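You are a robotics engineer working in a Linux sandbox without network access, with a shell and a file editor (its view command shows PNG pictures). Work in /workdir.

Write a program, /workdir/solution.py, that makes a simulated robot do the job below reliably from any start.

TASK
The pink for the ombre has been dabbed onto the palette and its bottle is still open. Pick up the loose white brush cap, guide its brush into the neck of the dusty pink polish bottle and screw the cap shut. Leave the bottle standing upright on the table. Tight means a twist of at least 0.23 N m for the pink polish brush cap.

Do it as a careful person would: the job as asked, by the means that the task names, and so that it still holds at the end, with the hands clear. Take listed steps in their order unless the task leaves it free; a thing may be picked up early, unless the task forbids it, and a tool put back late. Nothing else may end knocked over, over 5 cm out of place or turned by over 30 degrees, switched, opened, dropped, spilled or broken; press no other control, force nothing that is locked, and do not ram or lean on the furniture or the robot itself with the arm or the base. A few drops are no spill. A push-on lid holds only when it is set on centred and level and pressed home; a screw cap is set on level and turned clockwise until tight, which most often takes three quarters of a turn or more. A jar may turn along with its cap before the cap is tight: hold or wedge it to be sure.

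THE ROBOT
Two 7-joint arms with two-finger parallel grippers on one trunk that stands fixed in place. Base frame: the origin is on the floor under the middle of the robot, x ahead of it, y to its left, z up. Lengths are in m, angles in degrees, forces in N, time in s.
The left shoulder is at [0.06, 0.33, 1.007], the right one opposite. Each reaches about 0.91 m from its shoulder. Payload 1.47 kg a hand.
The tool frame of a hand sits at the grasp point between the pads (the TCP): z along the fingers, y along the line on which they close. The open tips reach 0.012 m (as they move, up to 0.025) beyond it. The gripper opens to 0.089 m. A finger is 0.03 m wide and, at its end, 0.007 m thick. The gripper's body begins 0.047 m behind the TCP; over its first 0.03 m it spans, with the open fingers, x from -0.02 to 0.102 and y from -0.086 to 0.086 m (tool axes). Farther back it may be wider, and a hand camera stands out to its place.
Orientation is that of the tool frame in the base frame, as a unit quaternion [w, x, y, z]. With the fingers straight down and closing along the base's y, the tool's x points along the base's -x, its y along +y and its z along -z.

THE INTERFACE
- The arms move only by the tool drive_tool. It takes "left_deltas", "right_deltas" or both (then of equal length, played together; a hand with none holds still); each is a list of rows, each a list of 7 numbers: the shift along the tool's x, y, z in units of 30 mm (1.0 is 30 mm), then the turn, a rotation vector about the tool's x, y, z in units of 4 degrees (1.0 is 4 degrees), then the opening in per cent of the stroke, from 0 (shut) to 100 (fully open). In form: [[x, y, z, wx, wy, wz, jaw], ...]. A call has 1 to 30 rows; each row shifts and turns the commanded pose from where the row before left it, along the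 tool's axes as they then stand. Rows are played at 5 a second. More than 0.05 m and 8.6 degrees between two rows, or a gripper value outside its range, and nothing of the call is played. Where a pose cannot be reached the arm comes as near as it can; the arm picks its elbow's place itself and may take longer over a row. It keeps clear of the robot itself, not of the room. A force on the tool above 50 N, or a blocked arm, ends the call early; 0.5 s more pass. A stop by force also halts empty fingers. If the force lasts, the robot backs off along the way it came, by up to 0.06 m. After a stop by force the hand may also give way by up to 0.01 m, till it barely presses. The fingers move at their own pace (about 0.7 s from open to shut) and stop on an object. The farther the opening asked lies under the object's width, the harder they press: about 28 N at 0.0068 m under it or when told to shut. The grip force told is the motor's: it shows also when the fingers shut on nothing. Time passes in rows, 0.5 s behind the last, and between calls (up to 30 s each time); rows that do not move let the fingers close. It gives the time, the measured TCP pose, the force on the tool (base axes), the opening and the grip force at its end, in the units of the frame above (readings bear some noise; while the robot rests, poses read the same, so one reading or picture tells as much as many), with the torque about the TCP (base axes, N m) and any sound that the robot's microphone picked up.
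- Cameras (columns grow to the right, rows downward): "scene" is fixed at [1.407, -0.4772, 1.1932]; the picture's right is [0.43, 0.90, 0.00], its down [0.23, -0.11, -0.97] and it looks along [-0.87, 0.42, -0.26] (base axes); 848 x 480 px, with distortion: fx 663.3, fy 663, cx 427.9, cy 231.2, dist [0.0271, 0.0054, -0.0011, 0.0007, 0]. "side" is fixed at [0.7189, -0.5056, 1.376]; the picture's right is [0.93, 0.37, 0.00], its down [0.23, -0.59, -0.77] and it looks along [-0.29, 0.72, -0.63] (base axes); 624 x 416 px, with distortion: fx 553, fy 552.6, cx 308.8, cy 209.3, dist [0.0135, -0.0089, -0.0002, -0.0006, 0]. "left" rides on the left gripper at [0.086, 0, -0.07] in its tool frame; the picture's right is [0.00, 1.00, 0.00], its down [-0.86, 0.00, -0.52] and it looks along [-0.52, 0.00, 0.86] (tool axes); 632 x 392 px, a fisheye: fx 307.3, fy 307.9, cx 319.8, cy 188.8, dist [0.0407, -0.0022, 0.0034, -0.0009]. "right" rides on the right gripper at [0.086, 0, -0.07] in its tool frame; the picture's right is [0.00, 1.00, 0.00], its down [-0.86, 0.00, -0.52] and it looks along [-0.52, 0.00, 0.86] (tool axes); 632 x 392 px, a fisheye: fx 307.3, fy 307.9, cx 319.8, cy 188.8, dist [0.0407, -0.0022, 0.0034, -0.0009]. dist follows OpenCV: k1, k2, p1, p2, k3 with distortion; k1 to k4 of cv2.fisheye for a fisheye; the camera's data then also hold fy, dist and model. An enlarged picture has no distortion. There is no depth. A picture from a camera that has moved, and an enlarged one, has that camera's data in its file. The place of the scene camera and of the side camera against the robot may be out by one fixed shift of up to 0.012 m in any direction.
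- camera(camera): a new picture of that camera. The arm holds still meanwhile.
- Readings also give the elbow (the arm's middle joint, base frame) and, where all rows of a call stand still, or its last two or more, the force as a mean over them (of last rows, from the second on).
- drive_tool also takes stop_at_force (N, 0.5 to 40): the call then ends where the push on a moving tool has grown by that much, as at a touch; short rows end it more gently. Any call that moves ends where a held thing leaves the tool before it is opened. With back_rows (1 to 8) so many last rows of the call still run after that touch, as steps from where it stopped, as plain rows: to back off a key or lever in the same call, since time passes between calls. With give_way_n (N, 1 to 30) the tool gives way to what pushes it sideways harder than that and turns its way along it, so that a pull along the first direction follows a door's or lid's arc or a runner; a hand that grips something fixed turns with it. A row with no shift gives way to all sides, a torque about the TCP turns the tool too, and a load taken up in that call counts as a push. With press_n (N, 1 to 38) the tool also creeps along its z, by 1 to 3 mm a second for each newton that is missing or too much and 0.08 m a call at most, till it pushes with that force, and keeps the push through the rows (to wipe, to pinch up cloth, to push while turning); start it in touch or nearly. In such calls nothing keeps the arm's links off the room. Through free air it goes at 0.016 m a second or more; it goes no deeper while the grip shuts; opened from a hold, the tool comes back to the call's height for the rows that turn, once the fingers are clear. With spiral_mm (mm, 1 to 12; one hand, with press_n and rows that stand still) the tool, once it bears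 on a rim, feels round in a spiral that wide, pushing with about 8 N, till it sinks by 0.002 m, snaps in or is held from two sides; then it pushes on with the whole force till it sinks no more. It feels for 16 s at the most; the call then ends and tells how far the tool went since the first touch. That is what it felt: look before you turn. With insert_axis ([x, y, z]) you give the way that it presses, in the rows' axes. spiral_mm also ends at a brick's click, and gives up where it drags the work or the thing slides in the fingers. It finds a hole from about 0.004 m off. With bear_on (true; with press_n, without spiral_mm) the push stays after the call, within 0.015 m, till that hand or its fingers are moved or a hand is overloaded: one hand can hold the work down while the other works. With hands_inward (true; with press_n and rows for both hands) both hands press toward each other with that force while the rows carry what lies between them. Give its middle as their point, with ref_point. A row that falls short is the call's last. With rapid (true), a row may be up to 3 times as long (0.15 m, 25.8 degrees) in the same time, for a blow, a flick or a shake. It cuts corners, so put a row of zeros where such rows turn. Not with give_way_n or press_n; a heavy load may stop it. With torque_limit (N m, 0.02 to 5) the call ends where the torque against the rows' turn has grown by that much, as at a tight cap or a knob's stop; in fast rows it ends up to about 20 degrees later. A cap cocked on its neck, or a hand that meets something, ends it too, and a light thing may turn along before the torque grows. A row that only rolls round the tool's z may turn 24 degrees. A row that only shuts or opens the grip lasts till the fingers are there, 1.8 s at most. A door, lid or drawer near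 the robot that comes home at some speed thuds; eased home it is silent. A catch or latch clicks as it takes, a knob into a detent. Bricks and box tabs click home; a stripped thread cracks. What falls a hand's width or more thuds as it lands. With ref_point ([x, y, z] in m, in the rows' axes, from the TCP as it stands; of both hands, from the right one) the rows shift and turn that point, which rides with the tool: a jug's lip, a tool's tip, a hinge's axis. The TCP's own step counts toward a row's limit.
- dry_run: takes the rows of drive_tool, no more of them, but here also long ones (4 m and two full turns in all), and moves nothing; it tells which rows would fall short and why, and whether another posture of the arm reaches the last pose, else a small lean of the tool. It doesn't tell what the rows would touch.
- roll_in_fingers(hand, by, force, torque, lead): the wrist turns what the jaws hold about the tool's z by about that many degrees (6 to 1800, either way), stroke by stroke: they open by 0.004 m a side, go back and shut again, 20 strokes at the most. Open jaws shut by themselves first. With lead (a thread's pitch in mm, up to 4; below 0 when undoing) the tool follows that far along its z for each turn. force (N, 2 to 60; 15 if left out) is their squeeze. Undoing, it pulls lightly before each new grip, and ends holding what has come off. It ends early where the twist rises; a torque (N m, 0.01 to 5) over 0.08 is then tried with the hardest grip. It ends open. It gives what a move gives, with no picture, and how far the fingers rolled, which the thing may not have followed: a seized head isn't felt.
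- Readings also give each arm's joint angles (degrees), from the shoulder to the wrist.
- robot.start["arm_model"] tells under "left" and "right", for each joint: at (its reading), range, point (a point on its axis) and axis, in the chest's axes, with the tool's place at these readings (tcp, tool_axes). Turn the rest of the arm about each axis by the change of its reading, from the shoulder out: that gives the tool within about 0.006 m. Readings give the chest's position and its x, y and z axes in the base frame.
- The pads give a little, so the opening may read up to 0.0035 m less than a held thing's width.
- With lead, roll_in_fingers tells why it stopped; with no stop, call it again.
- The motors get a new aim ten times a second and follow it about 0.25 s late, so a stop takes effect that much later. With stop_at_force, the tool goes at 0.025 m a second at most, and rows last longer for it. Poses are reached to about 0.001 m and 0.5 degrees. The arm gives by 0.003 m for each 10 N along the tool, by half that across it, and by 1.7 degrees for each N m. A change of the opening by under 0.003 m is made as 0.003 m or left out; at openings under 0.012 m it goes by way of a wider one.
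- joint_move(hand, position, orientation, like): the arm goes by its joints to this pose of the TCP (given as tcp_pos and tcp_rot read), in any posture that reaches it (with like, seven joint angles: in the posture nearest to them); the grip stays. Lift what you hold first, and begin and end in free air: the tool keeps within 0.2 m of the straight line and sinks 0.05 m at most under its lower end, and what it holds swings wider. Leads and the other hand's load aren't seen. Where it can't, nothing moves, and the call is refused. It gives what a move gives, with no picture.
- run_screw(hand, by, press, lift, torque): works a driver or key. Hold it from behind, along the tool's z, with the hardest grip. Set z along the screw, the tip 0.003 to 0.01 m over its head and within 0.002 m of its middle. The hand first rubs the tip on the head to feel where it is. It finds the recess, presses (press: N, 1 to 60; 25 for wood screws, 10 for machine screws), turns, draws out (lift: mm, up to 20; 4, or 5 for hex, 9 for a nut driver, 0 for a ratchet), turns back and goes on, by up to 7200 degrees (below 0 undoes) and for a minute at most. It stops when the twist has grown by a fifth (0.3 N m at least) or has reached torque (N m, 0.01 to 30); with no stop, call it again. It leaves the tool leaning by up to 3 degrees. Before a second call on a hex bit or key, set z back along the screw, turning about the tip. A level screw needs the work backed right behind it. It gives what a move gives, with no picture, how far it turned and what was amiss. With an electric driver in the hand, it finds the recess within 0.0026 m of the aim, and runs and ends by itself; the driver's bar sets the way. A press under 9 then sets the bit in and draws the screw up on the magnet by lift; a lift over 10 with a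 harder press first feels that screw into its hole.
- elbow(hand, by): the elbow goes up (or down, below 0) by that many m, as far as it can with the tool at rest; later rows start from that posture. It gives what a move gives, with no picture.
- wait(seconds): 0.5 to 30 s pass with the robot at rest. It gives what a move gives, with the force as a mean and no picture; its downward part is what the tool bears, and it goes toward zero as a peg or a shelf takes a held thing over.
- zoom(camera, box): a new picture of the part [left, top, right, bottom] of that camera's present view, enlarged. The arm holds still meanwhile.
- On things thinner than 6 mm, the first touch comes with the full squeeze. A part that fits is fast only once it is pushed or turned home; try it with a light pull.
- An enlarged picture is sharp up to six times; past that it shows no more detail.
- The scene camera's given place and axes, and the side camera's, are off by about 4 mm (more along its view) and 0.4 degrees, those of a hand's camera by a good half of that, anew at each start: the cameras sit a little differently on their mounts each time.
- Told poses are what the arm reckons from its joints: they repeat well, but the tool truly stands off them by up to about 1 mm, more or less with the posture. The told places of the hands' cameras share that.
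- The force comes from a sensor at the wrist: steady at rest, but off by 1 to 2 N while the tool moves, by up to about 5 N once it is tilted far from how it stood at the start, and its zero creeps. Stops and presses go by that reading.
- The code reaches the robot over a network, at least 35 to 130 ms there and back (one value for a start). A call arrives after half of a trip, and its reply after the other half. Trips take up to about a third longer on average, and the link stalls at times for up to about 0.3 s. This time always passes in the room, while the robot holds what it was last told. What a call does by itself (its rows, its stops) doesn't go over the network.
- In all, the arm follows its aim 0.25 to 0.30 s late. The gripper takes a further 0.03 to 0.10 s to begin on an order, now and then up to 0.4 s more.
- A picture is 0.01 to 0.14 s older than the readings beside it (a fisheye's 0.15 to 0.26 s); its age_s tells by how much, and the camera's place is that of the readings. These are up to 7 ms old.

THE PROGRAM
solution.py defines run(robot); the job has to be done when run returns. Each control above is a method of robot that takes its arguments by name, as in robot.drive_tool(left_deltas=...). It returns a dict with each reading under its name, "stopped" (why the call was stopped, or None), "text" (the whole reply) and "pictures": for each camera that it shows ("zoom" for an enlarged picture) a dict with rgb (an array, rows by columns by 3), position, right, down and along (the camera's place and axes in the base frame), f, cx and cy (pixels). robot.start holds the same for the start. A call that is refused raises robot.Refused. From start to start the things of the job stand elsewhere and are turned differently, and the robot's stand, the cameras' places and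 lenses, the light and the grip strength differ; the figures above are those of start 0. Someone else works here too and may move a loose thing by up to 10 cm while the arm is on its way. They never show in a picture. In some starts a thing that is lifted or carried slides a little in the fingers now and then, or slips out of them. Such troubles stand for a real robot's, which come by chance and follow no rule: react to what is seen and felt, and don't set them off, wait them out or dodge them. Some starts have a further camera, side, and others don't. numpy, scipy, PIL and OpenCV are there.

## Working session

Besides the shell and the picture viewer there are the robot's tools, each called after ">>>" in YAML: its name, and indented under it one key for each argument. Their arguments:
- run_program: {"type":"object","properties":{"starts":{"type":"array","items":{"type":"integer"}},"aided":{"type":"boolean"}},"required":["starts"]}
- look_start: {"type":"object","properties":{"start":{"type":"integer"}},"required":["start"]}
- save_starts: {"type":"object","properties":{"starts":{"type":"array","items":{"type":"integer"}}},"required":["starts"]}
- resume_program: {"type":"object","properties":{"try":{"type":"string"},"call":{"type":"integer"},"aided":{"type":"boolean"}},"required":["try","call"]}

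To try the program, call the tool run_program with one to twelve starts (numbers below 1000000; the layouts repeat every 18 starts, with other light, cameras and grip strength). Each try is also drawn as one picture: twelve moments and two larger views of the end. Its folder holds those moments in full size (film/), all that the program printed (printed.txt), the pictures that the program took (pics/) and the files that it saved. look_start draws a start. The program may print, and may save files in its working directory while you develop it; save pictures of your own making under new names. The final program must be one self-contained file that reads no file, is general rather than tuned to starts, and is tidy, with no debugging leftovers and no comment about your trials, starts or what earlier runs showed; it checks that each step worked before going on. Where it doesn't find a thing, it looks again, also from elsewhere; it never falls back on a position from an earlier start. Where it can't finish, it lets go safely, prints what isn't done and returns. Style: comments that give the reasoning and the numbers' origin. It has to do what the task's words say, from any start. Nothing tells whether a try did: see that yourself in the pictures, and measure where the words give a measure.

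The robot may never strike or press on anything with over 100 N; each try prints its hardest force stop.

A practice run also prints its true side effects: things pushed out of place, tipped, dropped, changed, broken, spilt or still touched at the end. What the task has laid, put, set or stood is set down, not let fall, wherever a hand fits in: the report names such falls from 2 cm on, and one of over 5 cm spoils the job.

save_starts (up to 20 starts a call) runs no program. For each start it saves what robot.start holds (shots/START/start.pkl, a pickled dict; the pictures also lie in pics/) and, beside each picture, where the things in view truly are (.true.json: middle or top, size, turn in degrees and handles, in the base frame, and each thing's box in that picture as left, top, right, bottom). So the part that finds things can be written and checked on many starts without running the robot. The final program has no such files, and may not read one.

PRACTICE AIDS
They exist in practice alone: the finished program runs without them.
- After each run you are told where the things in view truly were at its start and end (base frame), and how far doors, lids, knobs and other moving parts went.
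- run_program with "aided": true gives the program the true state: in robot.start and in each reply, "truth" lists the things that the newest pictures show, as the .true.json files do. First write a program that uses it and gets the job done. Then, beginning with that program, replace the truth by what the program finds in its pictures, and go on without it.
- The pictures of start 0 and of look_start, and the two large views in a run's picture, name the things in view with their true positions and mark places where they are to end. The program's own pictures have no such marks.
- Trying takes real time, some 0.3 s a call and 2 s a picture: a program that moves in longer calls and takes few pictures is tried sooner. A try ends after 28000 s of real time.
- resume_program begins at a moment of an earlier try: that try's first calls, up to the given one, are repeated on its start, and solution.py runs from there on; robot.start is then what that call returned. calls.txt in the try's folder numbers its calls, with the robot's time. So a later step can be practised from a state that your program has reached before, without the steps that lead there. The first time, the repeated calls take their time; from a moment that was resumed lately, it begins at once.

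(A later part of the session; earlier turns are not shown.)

>>> run_program:
  starts: [17]
  aided: true

```text
start 17: the program ran to its end; ended at 39 s after 27 calls; force stops 0; side effects: pink polish is still touched; picture: runs/010_start17/film.png
truly, at the start (base frame, m): pink polish bottle middle [0.555, 0.033, 0.787], turned 107.0 degrees; pink polish brush cap middle [0.71, -0.215, 0.772], turned 90.0 degrees; red nail tip middle [0.775, 0.194, 0.79], turned -170.0 degrees; ombre sponge middle [0.77, -0.225, 0.768]
truly, at the end (base frame, m): pink polish bottle middle [0.553, 0.032, 0.788], turned 107.0 degrees; pink polish brush cap middle [0.637, -0.02, 0.777], turned -123.0 degrees; red nail tip middle [0.775, 0.194, 0.79], turned -170.0 degrees; tip stand middle [0.78, 0.195, 0.775], turned -170.0 degrees; acrylic palette middle [0.8, -0.096, 0.764], turned -82.0 degrees; ombre sponge middle [0.77, -0.225, 0.768]; bare nail tip middle [0.845, 0.2, 0.79], turned 175.0 degrees; tip stand middle [0.85, 0.2, 0.775], turned 175.0 degrees; dotting tool middle [0.723, 0.34, 0.764], turned 179.0 degrees; liner brush middle [0.74, 0.345, 0.764], turned -178.0 degrees; top gel brush cap middle [0.925, -0.205, 0.803], turned -82.0 degrees; bare nail tip middle [0.962, 0.035, 0.801], turned -179.0 degrees; bare nail tip middle [0.962, 0.069, 0.801], turned 178.0 degrees; bare nail tip middle [0.962, 0.001, 0.801], turned -177.0 degrees; tip stand middle [0.968, 0.035, 0.785], turned -179.0 degrees; stand rail middle [0.968, 0.035, 0.765], turned -90.0 degrees
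truly, parts that move: filter drawer slides from 0 (shut) to 132 (open) mm: -0 at the start, -0 to -0 on the way, -0 at the end; pump dish slides from 0 (shut) to 6 (open) mm: -0 at the start, -0 to -0 on the way, -0 at the end
Not done: the right hand did not get to [ 0.548 -0.005  0.889] (stopped in row 4 (right hand): the held thing left the tool; the commanded pose is now the measured one)
```

```bash
cd /workdir && cat runs/010_start17/dev.log | cut -c1-330; ls runs/010_start17 runs/010_start17/pics
```

```text
> do
bottle_in_any -> [0.5519 0.0328 0.7573]
  #1 t=3.7 right n=15 p=[0.5204, -0.3195, 1.0] F=[0.9, 0.4, -0.7] w=0.036 g=0.0 q=[  42   19  -71  110   58   98 -133]
> take_bottle
  #2 t=7.7 left n=17 p=[0.5257, 0.1322, 0.9162] F=[-0.2, 0.1, -0.2] w=0.06 g=0.1 q=[  36    9  -34  134   90   64 -137]
> see_bottle
  #3 zoom left bottle=[0.555, 0.033, 0.787] yaw 107.0 tilt 0 cap=[0.71, -0.215, 0.772] yaw 90.0 tilt 91
< see_bottle [0.5565 0.0274 0.75  ] foot [0.5519 0.0328 0.7573]
  #4 t=9.4 left n=5 p=[0.5487, 0.0583, 0.8441] F=[-0.4, 0.1, -0.3] w=0.06 g=0.1 q=[  40   26  -30  126  106   64 -143]
> see_bottle
  #5 zoom left bottle=[0.555, 0.033, 0.787] yaw 107.0 tilt 0 cap=[0.71, -0.215, 0.772] yaw 90.0 tilt 91
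< see_bottle [0.5549 0.0306 0.7562] foot [0.5519 0.0328 0.7573]
> straddle
  #6 t=10.5 left n=1 p=[0.5519, 0.0419, 0.8452] F=[-0.5, -0.1, -0.2] w=0.06 g=0.0 q=[  41   26  -28  125  107   63 -142]
  #7 t=14.7 left n=22 p=[0.5521, 0.0429, 0.7829] F=[0.0, 0.2, 0.7] w=0.06 g=0.0 q=[  38   36  -26  122  112   66 -149] stopped in row 18 (left hand): the force on the tool changed by as much as was asked; the commanded pose now lies on the row's line, as far along as the tool got
  #8 t=15.6 left n=1 p=[0.5515, 0.0426, 0.7888] F=[-0.3, -0.1, 0.1] w=0.06 g=0.0 q=[  39   35  -26  123  112   66 -148]
> close_on_bottle
> see_bottle
  #9 zoom left bottle=[0.555, 0.033, 0.787] yaw 107.0 tilt 0 cap=[0.71, -0.215, 0.772] yaw 90.0 tilt 91
< see_bottle [0.5541 0.0307 0.7569] foot [0.5519 0.0328 0.7573]
  #10 t=16.5 left n=1 p=[0.551, 0.0438, 0.7889] F=[-0.3, 0.1, -0.1] w=0.06 g=0.0 q=[  38   35  -26  123  112   66 -148]
  #11 t=17.7 left n=1 p=[0.5507, 0.044, 0.7886] F=[-0.2, 0.1, -0.1] w=0.0336 g=27.8 q=[  38   35  -26  123  112   66 -149]
  #12 t=18.7 left n=2 p=[0.5506, 0.0439, 0.7886] F=[0.0, 0.1, -0.2] w=0.0336 g=28.2 q=[  38   35  -26  123  112   66 -149]
< close_on_bottle True foot [0.5537 0.0322 0.7605]
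< straddle True foot [0.5537 0.0322 0.7605]
< take_bottle None foot [0.5537 0.0322 0.7605]
  #13 zoom left bottle=[0.553, 0.032, 0.788] yaw 107.0 tilt 0 cap=[0.71, -0.215, 0.772] yaw 90.0 tilt 91
mouth_in -> [0.5519 0.0326 0.8149]
> take_cap
> search_cap
  #14 t=20.2 right n=3 p=[0.5804, -0.3207, 0.9604] F=[1.1, 0.0, -0.6] w=0.036 g=0.2 q=[  28   33  -60   99   67  102 -135]
  #15 zoom right bottle=[0.553, 0.032, 0.788] yaw 107.0 tilt 0 cap=[0.71, -0.215, 0.772] yaw 90.0 tilt 91
lying_cap_in -> (array([ 0.71  , -0.1822,  0.7723]), array([0.0013, 1.    , 0.    ]))
< search_cap (array([ 0.71  , -0.1822,  0.7723]), array([0.0013, 1.    , 0.    ])) foot [0.5537 0.0322 0.7605]
  #16 t=22.4 right n=7 p=[0.7096, -0.2438, 0.8796] F=[0.9, 0.2, -0.8] w=0.036 g=0.1 q=[  18   56  -46   70   82   96 -124]
  #17 zoom right bottle=[0.553, 0.032, 0.788] yaw 107.0 tilt 0 cap=[0.71, -0.215, 0.772] yaw 90.0 tilt 91
lying_cap_in -> (array([ 0.7082, -0.181 ,  0.7723]), array([-0.0128,  0.9999,  0.    ]))
  #18 t=23.7 right n=3 p=[0.7088, -0.2428, 0.8246] F=[0.9, 0.4, -0.7] w=0.036 g=0.1 q=[  17   62  -45   70   85   94 -128]
  #19 zoom right bottle=[0.553, 0.032, 0.788] yaw 107.0 tilt 0 cap=[0.71, -0.215, 0.772] yaw 90.0 tilt 91
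lying_cap_in -> (array([ 0.7086, -0.1819,  0.7723]), array([-0.011 ,  0.9999, -0.    ]))
  #20 t=24.6 right n=1 p=[0.7095, -0.2436, 0.8196] F=[0.7, 0.2, -0.7] w=0.036 g=0.1 q=[  17   62  -44   70   85   94 -128]
  #21 t=26.8 right n=8 p=[0.7095, -0.2443, 0.7895] F=[1.0, 0.4, -0.3] w=0.036 g=0.1 q=[  16   65  -43   69   85   92 -130]
  #22 t=27.8 right n=1 p=[0.7093, -0.2442, 0.7893] F=[0.9, 0.6, -0.3] w=0.0235 g=28.1 q=[  16   65  -43   69   85   92 -130]
  #23 t=28.8 right n=2 p=[0.7094, -0.2442, 0.7893] F=[0.9, 0.5, -0.4] w=0.0235 g=27.6 q=[  16   65  -43   69   85   92 -130]
  #24 t=31.0 right n=8 p=[0.71, -0.2436, 0.8798] F=[0.9, 0.2, -1.3] w=0.0235 g=27.1 q=[  17   57  -46   69   82   97 -124]
< take_cap None foot [0.5537 0.0322 0.7605]
> hang_brush
  #25 t=34.3 right n=13 p=[0.5541, -0.1179, 0.885] F=[0.7, 0.1, -0.5] w=0.0232 g=27.9 q=[ 62  31 -62 116  78  76 -38]
  #26 t=37.5 right n=13 p=[0.554, -0.1178, 0.8853] F=[0.4, 0.3, -0.7] w=0.0232 g=28.2 q=[ 68  34 -68 115  77  77  54]
< hang_brush None foot [0.5537 0.0322 0.7605]
> aim_brush
  #27 t=38.8 right n=6 p=[0.5507, -0.0518, 0.8874] F=[1.5, 0.5, -1.0] w=0.0 g=22.3 q=[ 88  32 -73 124  90  54  74] stopped in row 4 (right hand): the held thing left the tool; the commanded pose is now the measured one
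< aim_brush TROUBLE the right hand did not get to [ 0.548 -0.005  0.889] (stopped in row 4 (right hand): the held thing left the tool; the commanded pose is now the measured one)
< do TROUBLE the right hand did not get to [ 0.548 -0.005  0.889] (stopped in row 4 (right hand): the held thing left the tool; the commanded pose is now the measured one)
runs/010_start17:
calls.txt
dev.log
film
film.png
pics
printed.txt
solution.py

runs/010_start17/pics:
000_left.json
000_left.png
000_right.json
000_right.png
000_scene.json
000_scene.png
000_side.json
000_side.png
004_zoom.json
004_zoom.png
006_zoom.json
006_zoom.png
011_zoom.json
011_zoom.png
015_zoom.json
015_zoom.png
018_zoom.json
018_zoom.png
020_zoom.json
020_zoom.png
022_zoom.json
022_zoom.png
```

View /workdir/runs/010_start17/film.png

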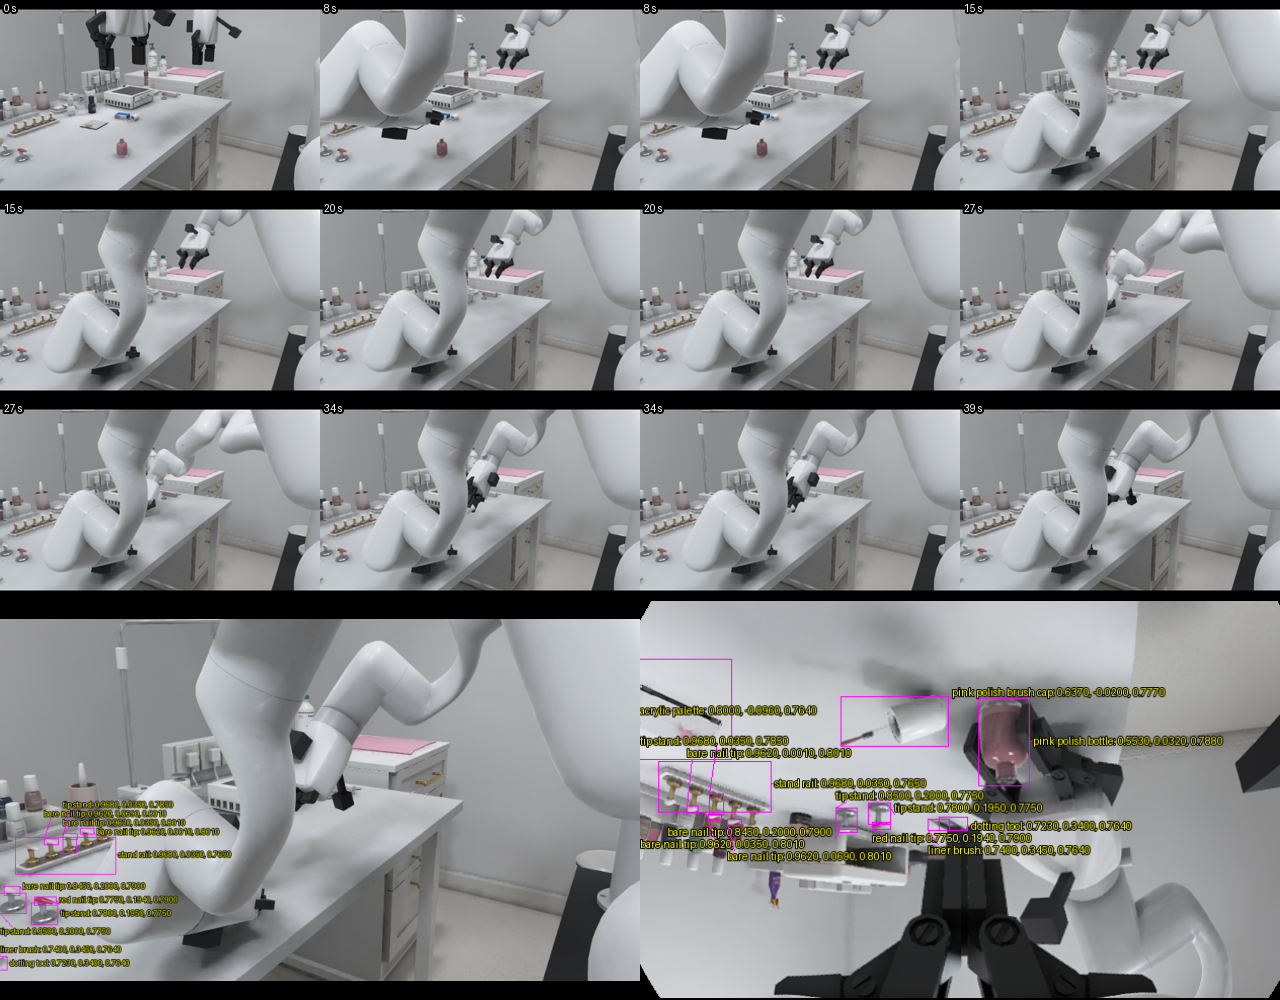

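>>> run_program:
  starts: [0,2,10,13]
  aided: true

```text
start 0: the program ran to its end; ended at 146 s after 109 calls; force stops 0; side effects: pink polish is still touched; picture: runs/011_start0/film.png
truly, at the start (base frame, m): pink polish bottle middle [0.561, 0.102, 0.787], turned 25.0 degrees; pink polish brush cap middle [0.71, -0.165, 0.772], turned 90.0 degrees; red nail tip middle [0.775, 0.244, 0.79], turned -170.0 degrees; ombre sponge middle [0.77, -0.175, 0.768]; tip stand middle [0.78, 0.245, 0.775], turned -170.0 degrees; dotting tool middle [0.723, 0.39, 0.764], turned 179.0 degrees
truly, at the end (base frame, m): pink polish bottle middle [0.56, 0.099, 0.788], turned 16.0 degrees; pink polish brush cap middle [0.56, 0.099, 0.803], turned 26.0 degrees; red nail tip middle [0.775, 0.244, 0.79], turned -170.0 degrees; tip stand middle [0.78, 0.245, 0.775], turned -170.0 degrees; acrylic palette middle [0.8, -0.046, 0.764], turned -82.0 degrees; ombre sponge middle [0.77, -0.175, 0.768]; bare nail tip middle [0.845, 0.25, 0.79], turned 175.0 degrees; tip stand middle [0.85, 0.25, 0.775], turned 175.0 degrees; dotting tool middle [0.723, 0.39, 0.764], turned 179.0 degrees; liner brush middle [0.74, 0.395, 0.764], turned -178.0 degrees; bare nail tip middle [0.962, 0.051, 0.801], turned -177.0 degrees; bare nail tip middle [0.962, 0.085, 0.801], turned -179.0 degrees; bare nail tip middle [0.962, 0.119, 0.801], turned 178.0 degrees; tip stand middle [0.968, 0.051, 0.785], turned -177.0 degrees; tip stand middle [0.968, 0.017, 0.785], turned 175.0 degrees; tip stand middle [0.968, 0.085, 0.785], turned -179.0 degrees
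truly, parts that move: filter drawer slides from 0 (shut) to 132 (open) mm: -0 at the start, -0 to -0 on the way, -0 at the end; pump dish slides from 0 (shut) to 6 (open) mm: -0 at the start, -0 to -0 on the way, -0 at the end
rim depth 0.0029018709792626232
rim depth after spiral 0.00990187097926263
twist 16.0 0.028 [-3.6 -1.   2. ] [-2.   0.3 -1.4]
twist 32.0 0.087 [-3.7 -1.1  2.2] [-1.5 -0.5 -1.8]
twist 48.0 0.046 [-4.7 -0.8  2.1] [-1.  -0.5 -0.6]
twist 64.0 0.047 [-5.4 -2.   3.1] [-0.2  0.9 -4.2]
twist 80.0 0.055 [-4.3 -1.1  1.7] [-0.8  0.3 -1.7]
twist 96.0 0.013 [-4.5 -0.8  1.6] [-1.4 -0.1 -1.9]
twist 112.0 -0.002 [-4.  -1.4  1.4] [-1.8  0.2 -1.1]
twist 128.0 0.007 [-3.2 -1.4  1.5] [-2.7 -0.5  0.1]
twist 144.0 0.035 [-6.  -1.5  2.1] [ 0.9  0.8 -0.5]
twist 160.0 0.012 [-5.3 -1.6  1.6] [ 0.   0.9 -0.6]
twist 176.0 0.047 [-5.  -1.4  1.1] [-0.5  0.3  0.4]
twist 192.0 0.017 [-4.8 -1.5  1.3] [-1.4  0.1  1.3]
twist 208.0 0.023 [-6.6 -1.5  2.1] [ 1.1  0.7 -1.3]
twist 224.0 0.043 [-6.4 -2.2  2. ] [ 1.3  1.5 -0.9]
twist 240.0 0.052 [-6.5 -1.7  1.3] [ 0.4  0.9 -0.5]
twist 256.0 0.045 [-6.9 -2.3  1.9] [0.3 1.1 0.2]
twist 272.0 0.008 [-6.3 -2.2  2. ] [ 0.6  1.2 -1.5]
twist 288.0 0.034 [-6.3 -2.3  1.5] [ 0.5  0.8 -1.4]
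twist 304.0 0.013 [-6.3 -2.6  1.6] [ 0.4  1.4 -1.9]
twist 320.0 0.041 [-6.5 -2.1  1.6] [0.2 0.8 0. ]
twist 336.0 0.047 [-7.4 -2.4  1.6] [ 1.3  1.6 -1.7]
twist 352.0 0.045 [-6.  -2.6  1.5] [ 0.4  1.2 -1.7]
twist 368.0 0.005 [-6.2 -2.1  1.4] [ 0.4  1.  -1.8]
twist 384.0 0.022 [-6.3 -2.5  1.2] [ 0.2  1.2 -1.3]
twist 400.0 0.053 [-7.  -2.4  1.7] [ 1.5  1.1 -1.4]
twist 416.0 0.043 [-6.8 -2.7  2.2] [ 0.7  1.5 -1.9]
twist 432.0 0.047 [-6.1 -2.1  1.5] [ 0.6  1.1 -0.9]
twist 448.0 0.282 [-6.9 -1.4  1.5] [ 1.4  0.1 -1.4]
twist 464.0 0.401 [-7.4 -2.4  1.4] [ 2.4  1.3 -1.5]
tight (np.float64(0.4006570659643652), 464.0)
Not done: the right hand did not get to [0.57  0.05  0.873] (None)

start 2: the program ran to its end; ended at 50 s after 35 calls; force stops 0; side effects: pink polish was pushed out of place; pink polish is still touched; picture: runs/011_start2/film.png
truly, at the start (base frame, m): pink polish bottle middle [0.809, 0.013, 0.787], turned 57.0 degrees; pink polish brush cap middle [0.66, -0.215, 0.772], turned 90.0 degrees; red nail tip middle [0.725, 0.194, 0.79], turned -170.0 degrees; dotting tool middle [0.673, 0.34, 0.764], turned 179.0 degrees; ombre sponge middle [0.72, -0.225, 0.768]; tip stand middle [0.73, 0.195, 0.775], turned -170.0 degrees; liner brush middle [0.69, 0.345, 0.764], turned -178.0 degrees
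truly, at the end (base frame, m): pink polish bottle middle [0.578, 0.009, 0.788], turned 26.0 degrees; pink polish brush cap middle [0.575, -0.07, 0.772], turned -108.0 degrees; ombre sponge middle [0.72, -0.225, 0.768]; acrylic palette middle [0.75, -0.096, 0.764], turned -82.0 degrees; red nail tip middle [0.725, 0.194, 0.79], turned -170.0 degrees; tip stand middle [0.73, 0.195, 0.775], turned -170.0 degrees; bare nail tip middle [0.795, 0.2, 0.79], turned 175.0 degrees; tip stand middle [0.8, 0.2, 0.775], turned 175.0 degrees; top gel brush cap middle [0.875, -0.205, 0.803], turned -82.0 degrees; top gel bottle middle [0.875, -0.205, 0.787], turned -82.0 degrees; bare nail tip middle [0.912, 0.001, 0.801], turned -177.0 degrees; bare nail tip middle [0.912, 0.035, 0.801], turned -179.0 degrees; tip stand middle [0.918, 0.001, 0.785], turned -177.0 degrees; tip stand middle [0.918, 0.035, 0.785], turned -179.0 degrees; bare nail tip middle [0.912, -0.033, 0.801], turned 175.0 degrees; bare nail tip middle [0.912, 0.069, 0.801], turned 178.0 degrees
truly, parts that move: filter drawer slides from 0 (shut) to 132 (open) mm: -0 at the start, -0 to -0 on the way, -0 at the end; pump dish slides from 0 (shut) to 6 (open) mm: -0 at the start, -0 to -0 on the way, -0 at the end; collector switch slides from 0 (shut) to 16 (open) mm: 0 at the start, 0 to 0 on the way, 0 at the end
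Not done: the right hand did not get to [ 0.579 -0.144  0.886] (stopped in row 6 (right hand): the held thing left the tool; the commanded pose is now the measured one)

start 10: the program ran to its end; ended at 156 s after 111 calls; force stops 0; side effects: none; picture: runs/011_start10/film.png
truly, at the start (base frame, m): pink polish bottle middle [0.479, -0.019, 0.787], turned 126.0 degrees; pink polish brush cap middle [0.66, -0.215, 0.772], turned 90.0 degrees; red nail tip middle [0.725, 0.194, 0.79], turned -170.0 degrees; ombre sponge middle [0.72, -0.225, 0.768]; tip stand middle [0.73, 0.195, 0.775], turned -170.0 degrees; dotting tool middle [0.673, 0.34, 0.764], turned 179.0 degrees; bare nail tip middle [0.795, 0.2, 0.79], turned 175.0 degrees; liner brush middle [0.69, 0.345, 0.764], turned -178.0 degrees; tip stand middle [0.8, 0.2, 0.775], turned 175.0 degrees; acrylic palette middle [0.75, -0.096, 0.764], turned -82.0 degrees; filter drawer middle [0.808, -0.42, 0.802], slid to -0.0 (shut 0.0, open 0.132); pleated filter middle [0.823, -0.42, 0.806], turned -90.0 degrees
truly, at the end (base frame, m): pink polish bottle middle [0.479, -0.019, 0.787], turned 125.0 degrees; pink polish brush cap middle [0.479, -0.019, 0.803], turned 40.0 degrees; red nail tip middle [0.725, 0.194, 0.79], turned -170.0 degrees; tip stand middle [0.73, 0.195, 0.775], turned -170.0 degrees; ombre sponge middle [0.72, -0.225, 0.768]; dotting tool middle [0.673, 0.34, 0.764], turned 179.0 degrees; acrylic palette middle [0.75, -0.096, 0.764], turned -82.0 degrees; bare nail tip middle [0.795, 0.2, 0.79], turned 175.0 degrees; liner brush middle [0.69, 0.345, 0.764], turned -178.0 degrees; tip stand middle [0.8, 0.2, 0.775], turned 175.0 degrees
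truly, parts that move: filter drawer slides from 0 (shut) to 132 (open) mm: -0 at the start, -0 to -0 on the way, -0 at the end; pump dish slides from 0 (shut) to 6 (open) mm: -0 at the start, -0 to -0 on the way, -0 at the end; collector switch slides from 0 (shut) to 16 (open) mm: 0 at the start, 0 to 0 on the way, 0 at the end
rim depth 0.0031577193180092125
rim depth after spiral 0.01005771931800923
twist 16.0 -0.051 [ 0.1 -0.1 -0.5] [-0.1  0.5  0.1]
twist 32.0 -0.007 [ 0.  -1.3 -0.7] [ 0.2  1.5 -0.6]
twist 48.0 -0.024 [-0.4 -1.6 -0.4] [ 0.3  2.3 -0.8]
twist 64.0 -0.008 [-1.5 -1.8  0.4] [ 1.1  2.4 -0.4]
twist 80.0 0.061 [-0.5 -0.3  0. ] [0.4 0.3 0. ]
twist 96.0 0.059 [-0.5 -0.8  0.2] [0.5 1.1 0. ]
twist 112.0 0.035 [-0.4 -1.9  0.1] [ 0.3  2.2 -0.1]
twist 128.0 0.084 [-1.3 -2.   1.2] [1.5 2.8 0. ]
twist 144.0 -0.015 [-0.5  0.5 -0.1] [ 0.4 -0.1  0.1]
twist 160.0 0.058 [ 0.  -0.3 -0.5] [0.5 0.9 0. ]
twist 176.0 0.014 [-0.1 -0.9  0. ] [0.7 0.8 0.1]
twist 192.0 0.009 [-0.2 -2.   0.2] [ 0.4  2.1 -0.1]
twist 208.0 -0.025 [-0.3 -0.6 -0.1] [ 0.5  0.5 -0.2]
twist 224.0 0.008 [ 0.1 -0.9  0.2] [ 0.2  1.1 -0.1]
twist 240.0 0.04 [ 0.4 -1.3  0.1] [-0.1  2.3 -0.2]
twist 256.0 -0.024 [-0.3 -2.7  0.5] [ 0.5  2.7 -0.1]
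twist 272.0 0.031 [-0.5  0.3 -0.1] [0.9 0.6 0. ]
twist 288.0 -0.021 [-0.5 -0.2  0.2] [ 0.4  0.8 -0.2]
twist 304.0 0.036 [ 0.  -2.1  0.2] [ 0.2  2.4 -0.2]
twist 320.0 0.025 [-0.1 -2.4  0.5] [ 0.3  1.7 -0.2]
twist 336.0 0.01 [-0.2 -0.1  0.4] [ 0.4  0.3 -0.2]
twist 352.0 0.053 [ 0.1 -0.2 -0.3] [0.1 0.3 0. ]
twist 368.0 0.042 [ 0.5 -1.7  0.8] [-0.1  2.1 -0.2]
twist 384.0 0.031 [ 0.  -2.8  0.3] [ 0.3  3.4 -0.2]
twist 400.0 -0.008 [-0.9 -0.3 -0.3] [ 0.8  0.5 -0.1]
twist 416.0 -0.016 [-0.4 -1.3 -0.4] [ 0.4  1.6 -0.1]
twist 432.0 0.229 [ 0.3 -2.  -0.4] [0.  2.9 0. ]
twist 435.0 0.181 [ 0.5 -2.3 -0.2] [0.  2.7 0.5]
twist 438.0 0.344 [-0.3 -1.5  0.5] [0.1 2.1 2.4]
tight (np.float64(0.343837294749997), 438.0)

start 13: the program ran to its end; ended at 159 s after 111 calls; force stops 0; side effects: pink polish was pushed out of place; pink polish is still touched; picture: runs/011_start13/film.png
truly, at the start (base frame, m): pink polish bottle middle [0.78, 0.192, 0.787], turned 169.0 degrees; pink polish brush cap middle [0.71, -0.115, 0.772], turned 90.0 degrees; ombre sponge middle [0.77, -0.125, 0.768]; acrylic palette middle [0.8, 0.004, 0.764], turned -82.0 degrees
truly, at the end (base frame, m): pink polish bottle middle [0.582, 0.081, 0.788], turned 125.0 degrees; pink polish brush cap middle [0.582, 0.081, 0.803], turned 38.0 degrees; acrylic palette middle [0.8, 0.004, 0.764], turned -82.0 degrees; ombre sponge middle [0.77, -0.125, 0.768]; red nail tip middle [0.775, 0.294, 0.79], turned -170.0 degrees; tip stand middle [0.78, 0.295, 0.775], turned -170.0 degrees; bare nail tip middle [0.845, 0.3, 0.79], turned 175.0 degrees; tip stand middle [0.85, 0.3, 0.775], turned 175.0 degrees; dotting tool middle [0.723, 0.44, 0.764], turned 179.0 degrees; bare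 nail tip middle [0.962, 0.101, 0.801], turned -177.0 degrees; bare nail tip middle [0.963, 0.067, 0.801], turned 175.0 degrees; bare nail tip middle [0.962, 0.135, 0.801], turned -179.0 degrees; tip stand middle [0.968, 0.101, 0.785], turned -177.0 degrees; tip stand middle [0.968, 0.067, 0.785], turned 175.0 degrees; tip stand middle [0.968, 0.135, 0.785], turned -179.0 degrees; stand rail middle [0.968, 0.135, 0.765], turned -90.0 degrees
truly, parts that move: filter drawer slides from 0 (shut) to 132 (open) mm: -0 at the start, -0 to -0 on the way, -0 at the end; long timer button slides from 0 (shut) to 3 (open) mm: -0 at the start, -0 to -0 on the way, -0 at the end
rim depth 0.002142349880971041
rim depth after spiral 0.00874234988097098
twist 16.0 0.029 [1.5 0.1 0. ] [ 0.1 -1.9 -0.4]
twist 32.0 0.021 [ 1.8 -0.4  0.2] [-0.3 -1.2 -0.4]
twist 48.0 0.003 [ 2.  -0.6  0.2] [-1.  -0.5 -0.2]
twist 64.0 -0.03 [ 2.  -1.6  0.1] [-1.3  1.   0.3]
twist 80.0 0.004 [2.2 0.8 0.3] [-0.5 -2.9 -0.3]
twist 96.0 0.053 [3.1 0.2 0.1] [-1.6 -2.3  0.1]
twist 112.0 0.034 [2.3 0.6 0.1] [-1.8 -1.1  0.2]
twist 128.0 0.098 [ 3.7 -0.3  0.3] [-2.7 -0.3  0.9]
twist 144.0 0.005 [ 2.6  0.2 -0.1] [-1.2 -2.1 -0.3]
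twist 160.0 0.067 [ 3.5  0.2 -0.4] [-1.9 -1.6  0. ]
twist 176.0 0.002 [ 4.  -0.3  0. ] [-2.6 -0.3  0.6]
twist 192.0 0.078 [ 4.6 -0.8 -0.2] [-3.7 -0.2  1.6]
twist 208.0 -0.011 [4.  0.3 0. ] [-2.2 -2.3 -0.1]
twist 224.0 -0.014 [4.5 0.2 0. ] [-3.2 -1.7  0.8]
twist 240.0 0.002 [ 4.3 -0.2 -0.1] [-4.  -1.2  1.3]
twist 256.0 -0.033 [ 4.8 -0.8 -0.2] [-3.9  0.3  1.1]
twist 272.0 0.028 [ 3.3  1.1 -0.4] [-1.9 -2.5  0. ]
twist 288.0 0.078 [4.9 0.5 0. ] [-3.  -2.3  0.8]
twist 304.0 0.061 [ 5.1 -0.2 -0.1] [-3.6 -0.9  1. ]
twist 320.0 0.117 [ 5.7 -0.1 -0.3] [-4.5 -0.4  1.7]
twist 336.0 0.028 [ 3.8  0.4 -0.4] [-2.1 -2.   1.3]
twist 352.0 0.047 [ 5.1  0.1 -0.1] [-2.9 -1.3  1.4]
twist 368.0 0.018 [ 5.9 -0.1 -0.2] [-5.  -1.3  2.2]
twist 384.0 0.018 [ 6.7 -1.  -0.4] [-5.2 -0.1  2.6]
twist 400.0 0.009 [ 3.9  1.3 -0.1] [-2.6 -3.   0.4]
twist 416.0 0.01 [5.3 1.  0. ] [-3.3 -1.6  1.7]
twist 432.0 0.18 [ 6.7  0.6 -0.2] [-5.5 -1.8  2.2]
twist 435.0 0.219 [ 6.6  0.8 -0.2] [-5.2 -1.7  2.1]
twist 438.0 0.247 [6.5 0.9 0. ] [-5.4 -1.8  2. ]
twist 441.0 0.339 [ 7.3  0.5 -0.1] [-6.1 -1.1  1.9]
tight (np.float64(0.3387153552040062), 441.0)
Not done: the right hand did not get to [0.555 0.034 0.868] (None)
```

```bash
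cd /workdir && for s in 0 13; do echo ==== $s; grep -n -A400 '> aim_brush' runs/011_start$s/dev.log | cut -c1-420 | awk 'NR<=42'; tail -12 runs/011_start$s/dev.log | cut -c1-520; done
```

```text
==== 0
51:> aim_brush
52-  #27 t=39.8 right n=6 p=[0.5538, 0.0617, 0.8931] F=[-1.5, -0.5, -1.1] w=0.0236 g=27.9 q=[ 176  -27 -140  122  -22    0  175]
53-> look_at_brush
54-  #28 zoom left bottle=[0.56, 0.101, 0.788] yaw 24.0 tilt 0 cap=[0.563, 0.075, 0.862] yaw 55.0 tilt 1
55-  #29 zoom right bottle=[0.56, 0.101, 0.788] yaw 24.0 tilt 0 cap=[0.563, 0.075, 0.862] yaw 55.0 tilt 1
56-held_brush_in -> (array([0.5614, 0.0746, 0.8323]), array([-0.0295, -0.0054, -0.9996]))
57-held_brush_in -> (array([0.564 , 0.0747, 0.8303]), array([-0.0001, -0.0008, -1.    ]))
58-neck_in -> None
59-< look_at_brush  foot [0.5595 0.1009 0.7603]
60-reckon -> (array([0.0294, 0.0001, 0.0599]), array([ 0.6747, -0.0004,  0.7381]), array([0.5597, 0.1026, 0.8165]), np.float64(1.1845085845897683))
61-  #30 t=42.5 right n=10 p=[0.5692, 0.0673, 0.903] F=[-1.3, -0.1, -1.9] w=0.0236 g=28.3 q=[ 161  -68 -106   80  -23   63  104]
62-> look_at_brush
63-  #31 zoom left bottle=[0.56, 0.101, 0.788] yaw 24.0 tilt 0 cap=[0.561, 0.083, 0.872] yaw 119.0 tilt 1
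64-  #32 zoom right bottle=[0.56, 0.101, 0.788] yaw 24.0 tilt 0 cap=[0.561, 0.083, 0.872] yaw 119.0 tilt 1
65-held_brush_in -> (array([0.5593, 0.0838, 0.842 ]), array([-0.0063,  0.0015, -1.    ]))
66-held_brush_in -> (array([0.5607, 0.0843, 0.8406]), array([-0.0069,  0.0005, -1.    ]))
67-neck_in -> None
68-< look_at_brush  foot [0.5595 0.1009 0.7603]
69-reckon -> (array([ 0.0303, -0.0006,  0.0598]), array([0.6737, 0.0011, 0.739 ]), array([0.5597, 0.1019, 0.8166]), np.float64(1.1117537611988084))
70-< aim_brush [0.5597 0.1019 0.8166] foot [0.5595 0.1009 0.7603]
71-> set_cap_on
72-  #33 t=44.1 right n=4 p=[0.5659, 0.0811, 0.8832] F=[-1.5, -0.3, -1.9] w=0.0236 g=27.9 q=[ 163  -70 -107   80  -24   61  104]
73-  #34 t=44.9 right n=1 p=[0.5666, 0.0849, 0.8859] F=[-1.3, -0.2, -1.6] w=0.0236 g=28.2 q=[ 164  -70 -107   79  -24   61  105]
74-  #35 t=45.7 right n=1 p=[0.5667, 0.0846, 0.8858] F=[-1.2, -0.3, -1.8] w=0.0236 g=28.2 q=[ 164  -70 -107   80  -24   61  105]
75-  #36 t=46.5 right n=1 p=[0.567, 0.0854, 0.8867] F=[-1.4, -0.2, -1.9] w=0.0236 g=28.3 q=[ 164  -70 -107   79  -24   61  105]
76-  #37 t=49.1 right n=10 p=[0.5673, 0.0852, 0.8495] F=[-1.2, 0.1, -1.9] w=0.0236 g=27.9 q=[ 164  -72 -109   80  -25   58  103]
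77-  #38 t=49.9 right n=1 p=[0.5675, 0.0852, 0.8499] F=[-1.3, 0.1, -1.9] w=0.0236 g=28.1 q=[ 164  -72 -109   80  -25   58  103]
78-  #39 t=50.6 right n=1 p=[0.5665, 0.0857, 0.8498] F=[-1.5, -0.1, -1.7] w=0.0236 g=27.8 q=[ 164  -72 -109   80  -25   58  103]
79-  #40 t=51.4 right n=1 p=[0.5666, 0.0857, 0.8498] F=[-1.3, -0.3, -1.8] w=0.0236 g=27.4 q=[ 164  -72 -109   80  -25   58  103]
80-  #41 t=54.0 right n=16 p=[0.5667, 0.0857, 0.8438] F=[-1.5, -0.5, -0.9] w=0.0236 g=28.1 q=[ 164  -72 -110   80  -26   58  103] stopped in row 10 (right hand): the force on the tool changed by as much as was asked; the commanded pose now lies on the row's line, as far along as the tool got
81-  #42 t=58.6 right n=3 p=[0.5684, 0.0849, 0.8368] F=[-1.7, 0.1, -1.0] w=0.0236 g=27.4 q=[ 165  -73 -110   80  -26   58  102] the right tool went since the first touch: [0.0017, -0.0008, -0.0068] stopped in row 3 (right hand): it sank and bears again, or is held from two sides; the commanded pose is now the measured one
82-< set_cap_on None foot [0.5595 0.1009 0.7603]
83-> screw_cap
84-  #43 t=60.0 right n=4 p=[0.5634, 0.0835, 0.8367] F=[-2.0, 0.3, -1.4] w=0.0236 g=27.7 q=[ 159  -67 -113   96  -27   38  118]
85-  #44 t=61.5 right n=4 p=[0.5585, 0.0826, 0.8367] F=[-1.5, -0.5, -1.8] w=0.0236 g=28.0 q=[ 159  -58 -118  108  -27   18  134]
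86-  #45 t=62.9 right n=4 p=[0.5539, 0.0839, 0.8361] F=[-1.0, -0.5, -0.6] w=0.0232 g=27.6 q=[ 168  -45 -131  116  -23    0  152]
87-  #46 t=64.0 right n=4 p=[0.5516, 0.0838, 0.8365] F=[-0.2, 0.9, -4.2] w=0.0232 g=27.6 q=[ 175  -41 -141  117  -38   -5  176]
88-  #47 t=65.0 right n=1 p=[0.5515, 0.0837, 0.8367] F=[-1.9, -0.1, -1.7] w=0.0356 g=0.1 q=[ 175  -40 -141  117  -38   -6  176]
89-  #48 t=66.0 right n=2 p=[0.5515, 0.0837, 0.8366] F=[-1.9, -0.2, -1.7] w=0.0356 g=0.1 q=[ 175  -41 -141  117  -38   -6  176]
90-  #49 t=68.2 right n=8 p=[0.5706, 0.0838, 0.8371] F=[-1.1, -0.1, -1.6] w=0.0356 g=0.2 q=[ 168  -80 -104   69  -32   70   97]
91-  #50 t=69.4 right n=1 p=[0.571, 0.0842, 0.8375] F=[-0.5, 0.1, -1.6] w=0.0232 g=27.9 q=[ 169  -80 -104   68  -32   71   98]
92-  #51 t=70.3 right n=2 p=[0.571, 0.0842, 0.8375] F=[-0.3, 0.3, -1.5] w=0.0232 g=27.9 q=[ 169  -80 -104   68  -32   71   98]
  #102 t=136.8 right n=2 p=[0.5474, 0.0807, 0.833] F=[-2.1, -0.2, -1.1] w=0.036 g=0.0 q=[ 176  -40 -142  119  -37   -8  176]
  #103 t=139.0 right n=8 p=[0.5662, 0.0814, 0.8334] F=[-1.6, -0.5, -1.8] w=0.036 g=0.0 q=[ 167  -80 -104   71  -32   70   97]
  #104 t=140.2 right n=1 p=[0.5684, 0.0813, 0.834] F=[2.5, 2.4, -1.5] w=0.0236 g=27.9 q=[ 167  -80 -104   70  -32   69   97]
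  #105 t=141.2 right n=2 p=[0.5684, 0.0813, 0.834] F=[2.7, 2.4, -1.7] w=0.0236 g=28.1 q=[ 167  -80 -104   70  -32   69   97]
  #106 t=142.6 right n=4 p=[0.5636, 0.0785, 0.8339] F=[2.4, 1.3, -1.5] w=0.0236 g=28.3 q=[ 158  -76 -106   89  -34   50  112]
< screw_cap (np.float64(0.4006570659643652), 464.0) foot [0.5595 0.1009 0.7603]
> leave_cap
  #107 t=143.5 right n=1 p=[0.5614, 0.0788, 0.8332] F=[-1.7, 0.0, -2.0] w=0.0448 g=0.0 q=[ 158  -76 -106   90  -34   50  113]
  #108 t=144.5 right n=2 p=[0.5615, 0.0788, 0.8331] F=[-1.6, -0.1, -1.8] w=0.0448 g=0.1 q=[ 158  -76 -106   90  -34   50  113]
  #109 t=146.3 right n=6 p=[0.5737, 0.0473, 0.8693] F=[-2.0, 0.1, -1.9] w=0.0448 g=0.0 q=[ 153  -74 -102   90  -34   55  112]
< leave_cap TROUBLE the right hand did not get to [0.57  0.05  0.873] (None)
< do TROUBLE the right hand did not get to [0.57  0.05  0.873] (None)
==== 13
66:> aim_brush
67-  #36 t=55.2 right n=6 p=[0.578, 0.0415, 0.8861] F=[1.2, -0.3, -0.5] w=0.0235 g=27.5 q=[ 53  23 -16 113  74  14  99]
68-> look_at_brush
69-  #37 zoom left bottle=[0.581, 0.081, 0.788] yaw 126.0 tilt 1 cap=[0.589, 0.057, 0.861] yaw 52.0 tilt 1
70-  #38 zoom right bottle=[0.581, 0.081, 0.788] yaw 126.0 tilt 1 cap=[0.589, 0.057, 0.861] yaw 52.0 tilt 1
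71-held_brush_in -> (array([0.591 , 0.0562, 0.8257]), array([-0.0226, -0.0111, -0.9997]))
72-held_brush_in -> (array([0.5893, 0.0565, 0.8272]), array([ 0.0056, -0.0017, -1.    ]))
73-neck_in -> None
74-< look_at_brush  foot [0.5815 0.0796 0.7601]
75-reckon -> (array([0.0244, 0.0001, 0.0589]), array([0.6725, 0.0032, 0.7401]), array([0.5832, 0.0807, 0.8148]), np.float64(0.3829660644511481))
76-  #39 t=58.1 right n=10 p=[0.5958, 0.0461, 0.8937] F=[1.6, -2.2, -0.6] w=0.0235 g=27.9 q=[ 30  44 -13  74  53  77  64]
77-> look_at_brush
78-  #40 zoom left bottle=[0.581, 0.081, 0.788] yaw 126.0 tilt 1 cap=[0.587, 0.064, 0.869] yaw 116.0 tilt 1
79-  #41 zoom right bottle=[0.581, 0.081, 0.788] yaw 126.0 tilt 1 cap=[0.587, 0.064, 0.869] yaw 116.0 tilt 1
80-held_brush_in -> (array([0.5888, 0.0662, 0.8364]), array([ 0.0071,  0.0016, -1.    ]))
81-held_brush_in -> (array([0.5867, 0.0656, 0.8345]), array([ 0.0048,  0.0011, -1.    ]))
82-neck_in -> None
83-< look_at_brush  foot [0.5815 0.0796 0.7601]
84-reckon -> (array([0.0258, 0.0005, 0.057 ]), array([0.6734, 0.0018, 0.7392]), array([0.5815, 0.0792, 0.8149]), np.float64(2.2342183295702074))
85-< aim_brush [0.5815 0.0792 0.8149] foot [0.5815 0.0796 0.7601]
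86-> set_cap_on
87-  #42 t=59.7 right n=4 p=[0.5892, 0.0622, 0.8789] F=[1.3, -1.8, -0.3] w=0.0235 g=27.9 q=[ 32  45 -13  75  54  74  64]
88-  #43 t=60.6 right n=1 p=[0.5904, 0.0621, 0.8804] F=[1.5, -1.8, -0.6] w=0.0235 g=27.8 q=[ 32  45 -13  75  54  74  64]
89-  #44 t=61.4 right n=1 p=[0.5904, 0.0617, 0.879] F=[1.7, -2.0, -0.5] w=0.0235 g=27.5 q=[ 32  45 -13  75  54  74  64]
90-  #45 t=62.2 right n=1 p=[0.5904, 0.0617, 0.8793] F=[1.5, -2.1, -0.4] w=0.0235 g=28.1 q=[ 32  45 -13  75  54  74  64]
91-  #46 t=64.8 right n=10 p=[0.5903, 0.0618, 0.843] F=[1.5, -1.9, -0.6] w=0.0235 g=27.9 q=[ 31  48 -12  76  55  72  62]
92-  #47 t=67.4 right n=16 p=[0.5903, 0.0622, 0.8378] F=[1.8, -1.7, 0.1] w=0.0235 g=27.5 q=[ 31  48 -12  76  55  71  62] stopped in row 10 (right hand): the force on the tool changed by as much as was asked; the commanded pose now lies on the row's line, as far along as the tool got
93-  #48 t=71.3 right n=3 p=[0.5906, 0.0628, 0.8312] F=[0.8, -2.2, -0.5] w=0.0235 g=28.0 q=[ 31  49 -11  74  54  72  62] the right tool went since the first touch: [0.0002, 0.0007, -0.0066] stopped in row 3 (right hand): it sank and bears again, or is held from two sides; the commanded pose is now the measured one
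94-< set_cap_on None foot [0.5815 0.0796 0.7601]
95-> screw_cap
96-  #49 t=72.7 right n=4 p=[0.586, 0.0612, 0.831] F=[0.1, -1.9, -0.4] w=0.0235 g=28.2 q=[ 34  41 -12  90  62  56  66]
97-  #50 t=74.1 right n=4 p=[0.5806, 0.061, 0.8307] F=[-0.3, -1.2, -0.4] w=0.0235 g=27.4 q=[ 39  34 -11 101  72  41  71]
98-  #51 t=75.5 right n=4 p=[0.5754, 0.0617, 0.8307] F=[-1.0, -0.5, -0.2] w=0.0235 g=28.0 q=[ 43  31  -9 107  82  26  76]
99-  #52 t=77.0 right n=4 p=[0.5707, 0.064, 0.8306] F=[-1.3, 1.0, 0.3] w=0.0235 g=28.8 q=[ 47  31  -7 108  95  11  79]
100-  #53 t=78.0 right n=1 p=[0.571, 0.0642, 0.8311] F=[0.8, -0.1, 0.2] w=0.0356 g=0.2 q=[ 47  31  -6 108  96  10  79]
101-  #54 t=79.0 right n=2 p=[0.571, 0.0642, 0.831] F=[1.1, 0.0, 0.3] w=0.0356 g=0.1 q=[ 47  31  -6 108  96  10  79]
102-  #55 t=81.2 right n=8 p=[0.5923, 0.0621, 0.8312] F=[1.5, -1.7, -0.3] w=0.0356 g=0.1 q=[ 30  50 -10  74  53  72  62]
103-  #56 t=82.2 right n=1 p=[0.5917, 0.0623, 0.8319] F=[0.5, -2.1, 0.0] w=0.0235 g=27.4 q=[ 30  50 -10  74  53  72  62]
104-  #57 t=83.2 right n=2 p=[0.5917, 0.0623, 0.8319] F=[0.5, -2.1, 0.2] w=0.0235 g=27.5 q=[ 30  50 -10  74  53  72  62]
105-  #58 t=84.7 right n=4 p=[0.5864, 0.0604, 0.8318] F=[-0.5, -2.9, -0.3] w=0.0235 g=27.8 q=[ 33  41 -10  90  61  56  67]
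106-  #59 t=86.1 right n=4 p=[0.581, 0.0601, 0.8317] F=[-1.6, -2.3, 0.1] w=0.0235 g=28.0 q=[ 37  34 -10 101  70  41  71]
107-  #60 t=87.5 right n=4 p=[0.575, 0.0613, 0.8315] F=[-1.8, -1.1, 0.2] w=0.0235 g=28.2 q=[ 43  31  -9 108  82  26  76]
  #104 t=150.1 right n=4 p=[0.5833, 0.058, 0.8338] F=[-3.3, -1.6, 1.7] w=0.0235 g=27.9 q=[ 33  34  -4 101  68  39  71]
  #105 t=151.6 right n=4 p=[0.5772, 0.0595, 0.8339] F=[-5.5, -1.8, 2.2] w=0.0235 g=28.1 q=[ 39  31  -5 108  80  24  75]
  #106 t=152.4 right n=1 p=[0.576, 0.0601, 0.8337] F=[-5.2, -1.7, 2.1] w=0.0235 g=28.0 q=[ 39  30  -4 108  83  22  76]
  #107 t=153.2 right n=1 p=[0.5754, 0.0606, 0.8336] F=[-5.4, -1.8, 2.0] w=0.0235 g=27.6 q=[ 40  30  -4 109  85  19  76]
  #108 t=154.0 right n=1 p=[0.5743, 0.0613, 0.8338] F=[-6.1, -1.1, 1.9] w=0.0235 g=27.4 q=[ 41  30  -3 109  87  16  77]
< screw_cap (np.float64(0.3387153552040062), 441.0) foot [0.5815 0.0796 0.7601]
> leave_cap
  #109 t=155.9 right n=1 p=[0.5729, 0.0598, 0.8338] F=[0.9, -0.5, -0.5] w=0.0448 g=0.1 q=[ 41  30  -3 109  87  16  77]
  #110 t=156.9 right n=2 p=[0.5729, 0.06, 0.834] F=[1.0, -0.2, -0.2] w=0.0448 g=0.1 q=[ 41  30  -3 109  87  16  77]
  #111 t=158.8 right n=6 p=[0.5604, 0.0306, 0.8707] F=[0.7, -0.3, -0.1] w=0.0448 g=0.1 q=[ 41  21  -4 117  83  16  80]
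< leave_cap TROUBLE the right hand did not get to [0.555 0.034 0.868] (None)
< do TROUBLE the right hand did not get to [0.555 0.034 0.868] (None)
```

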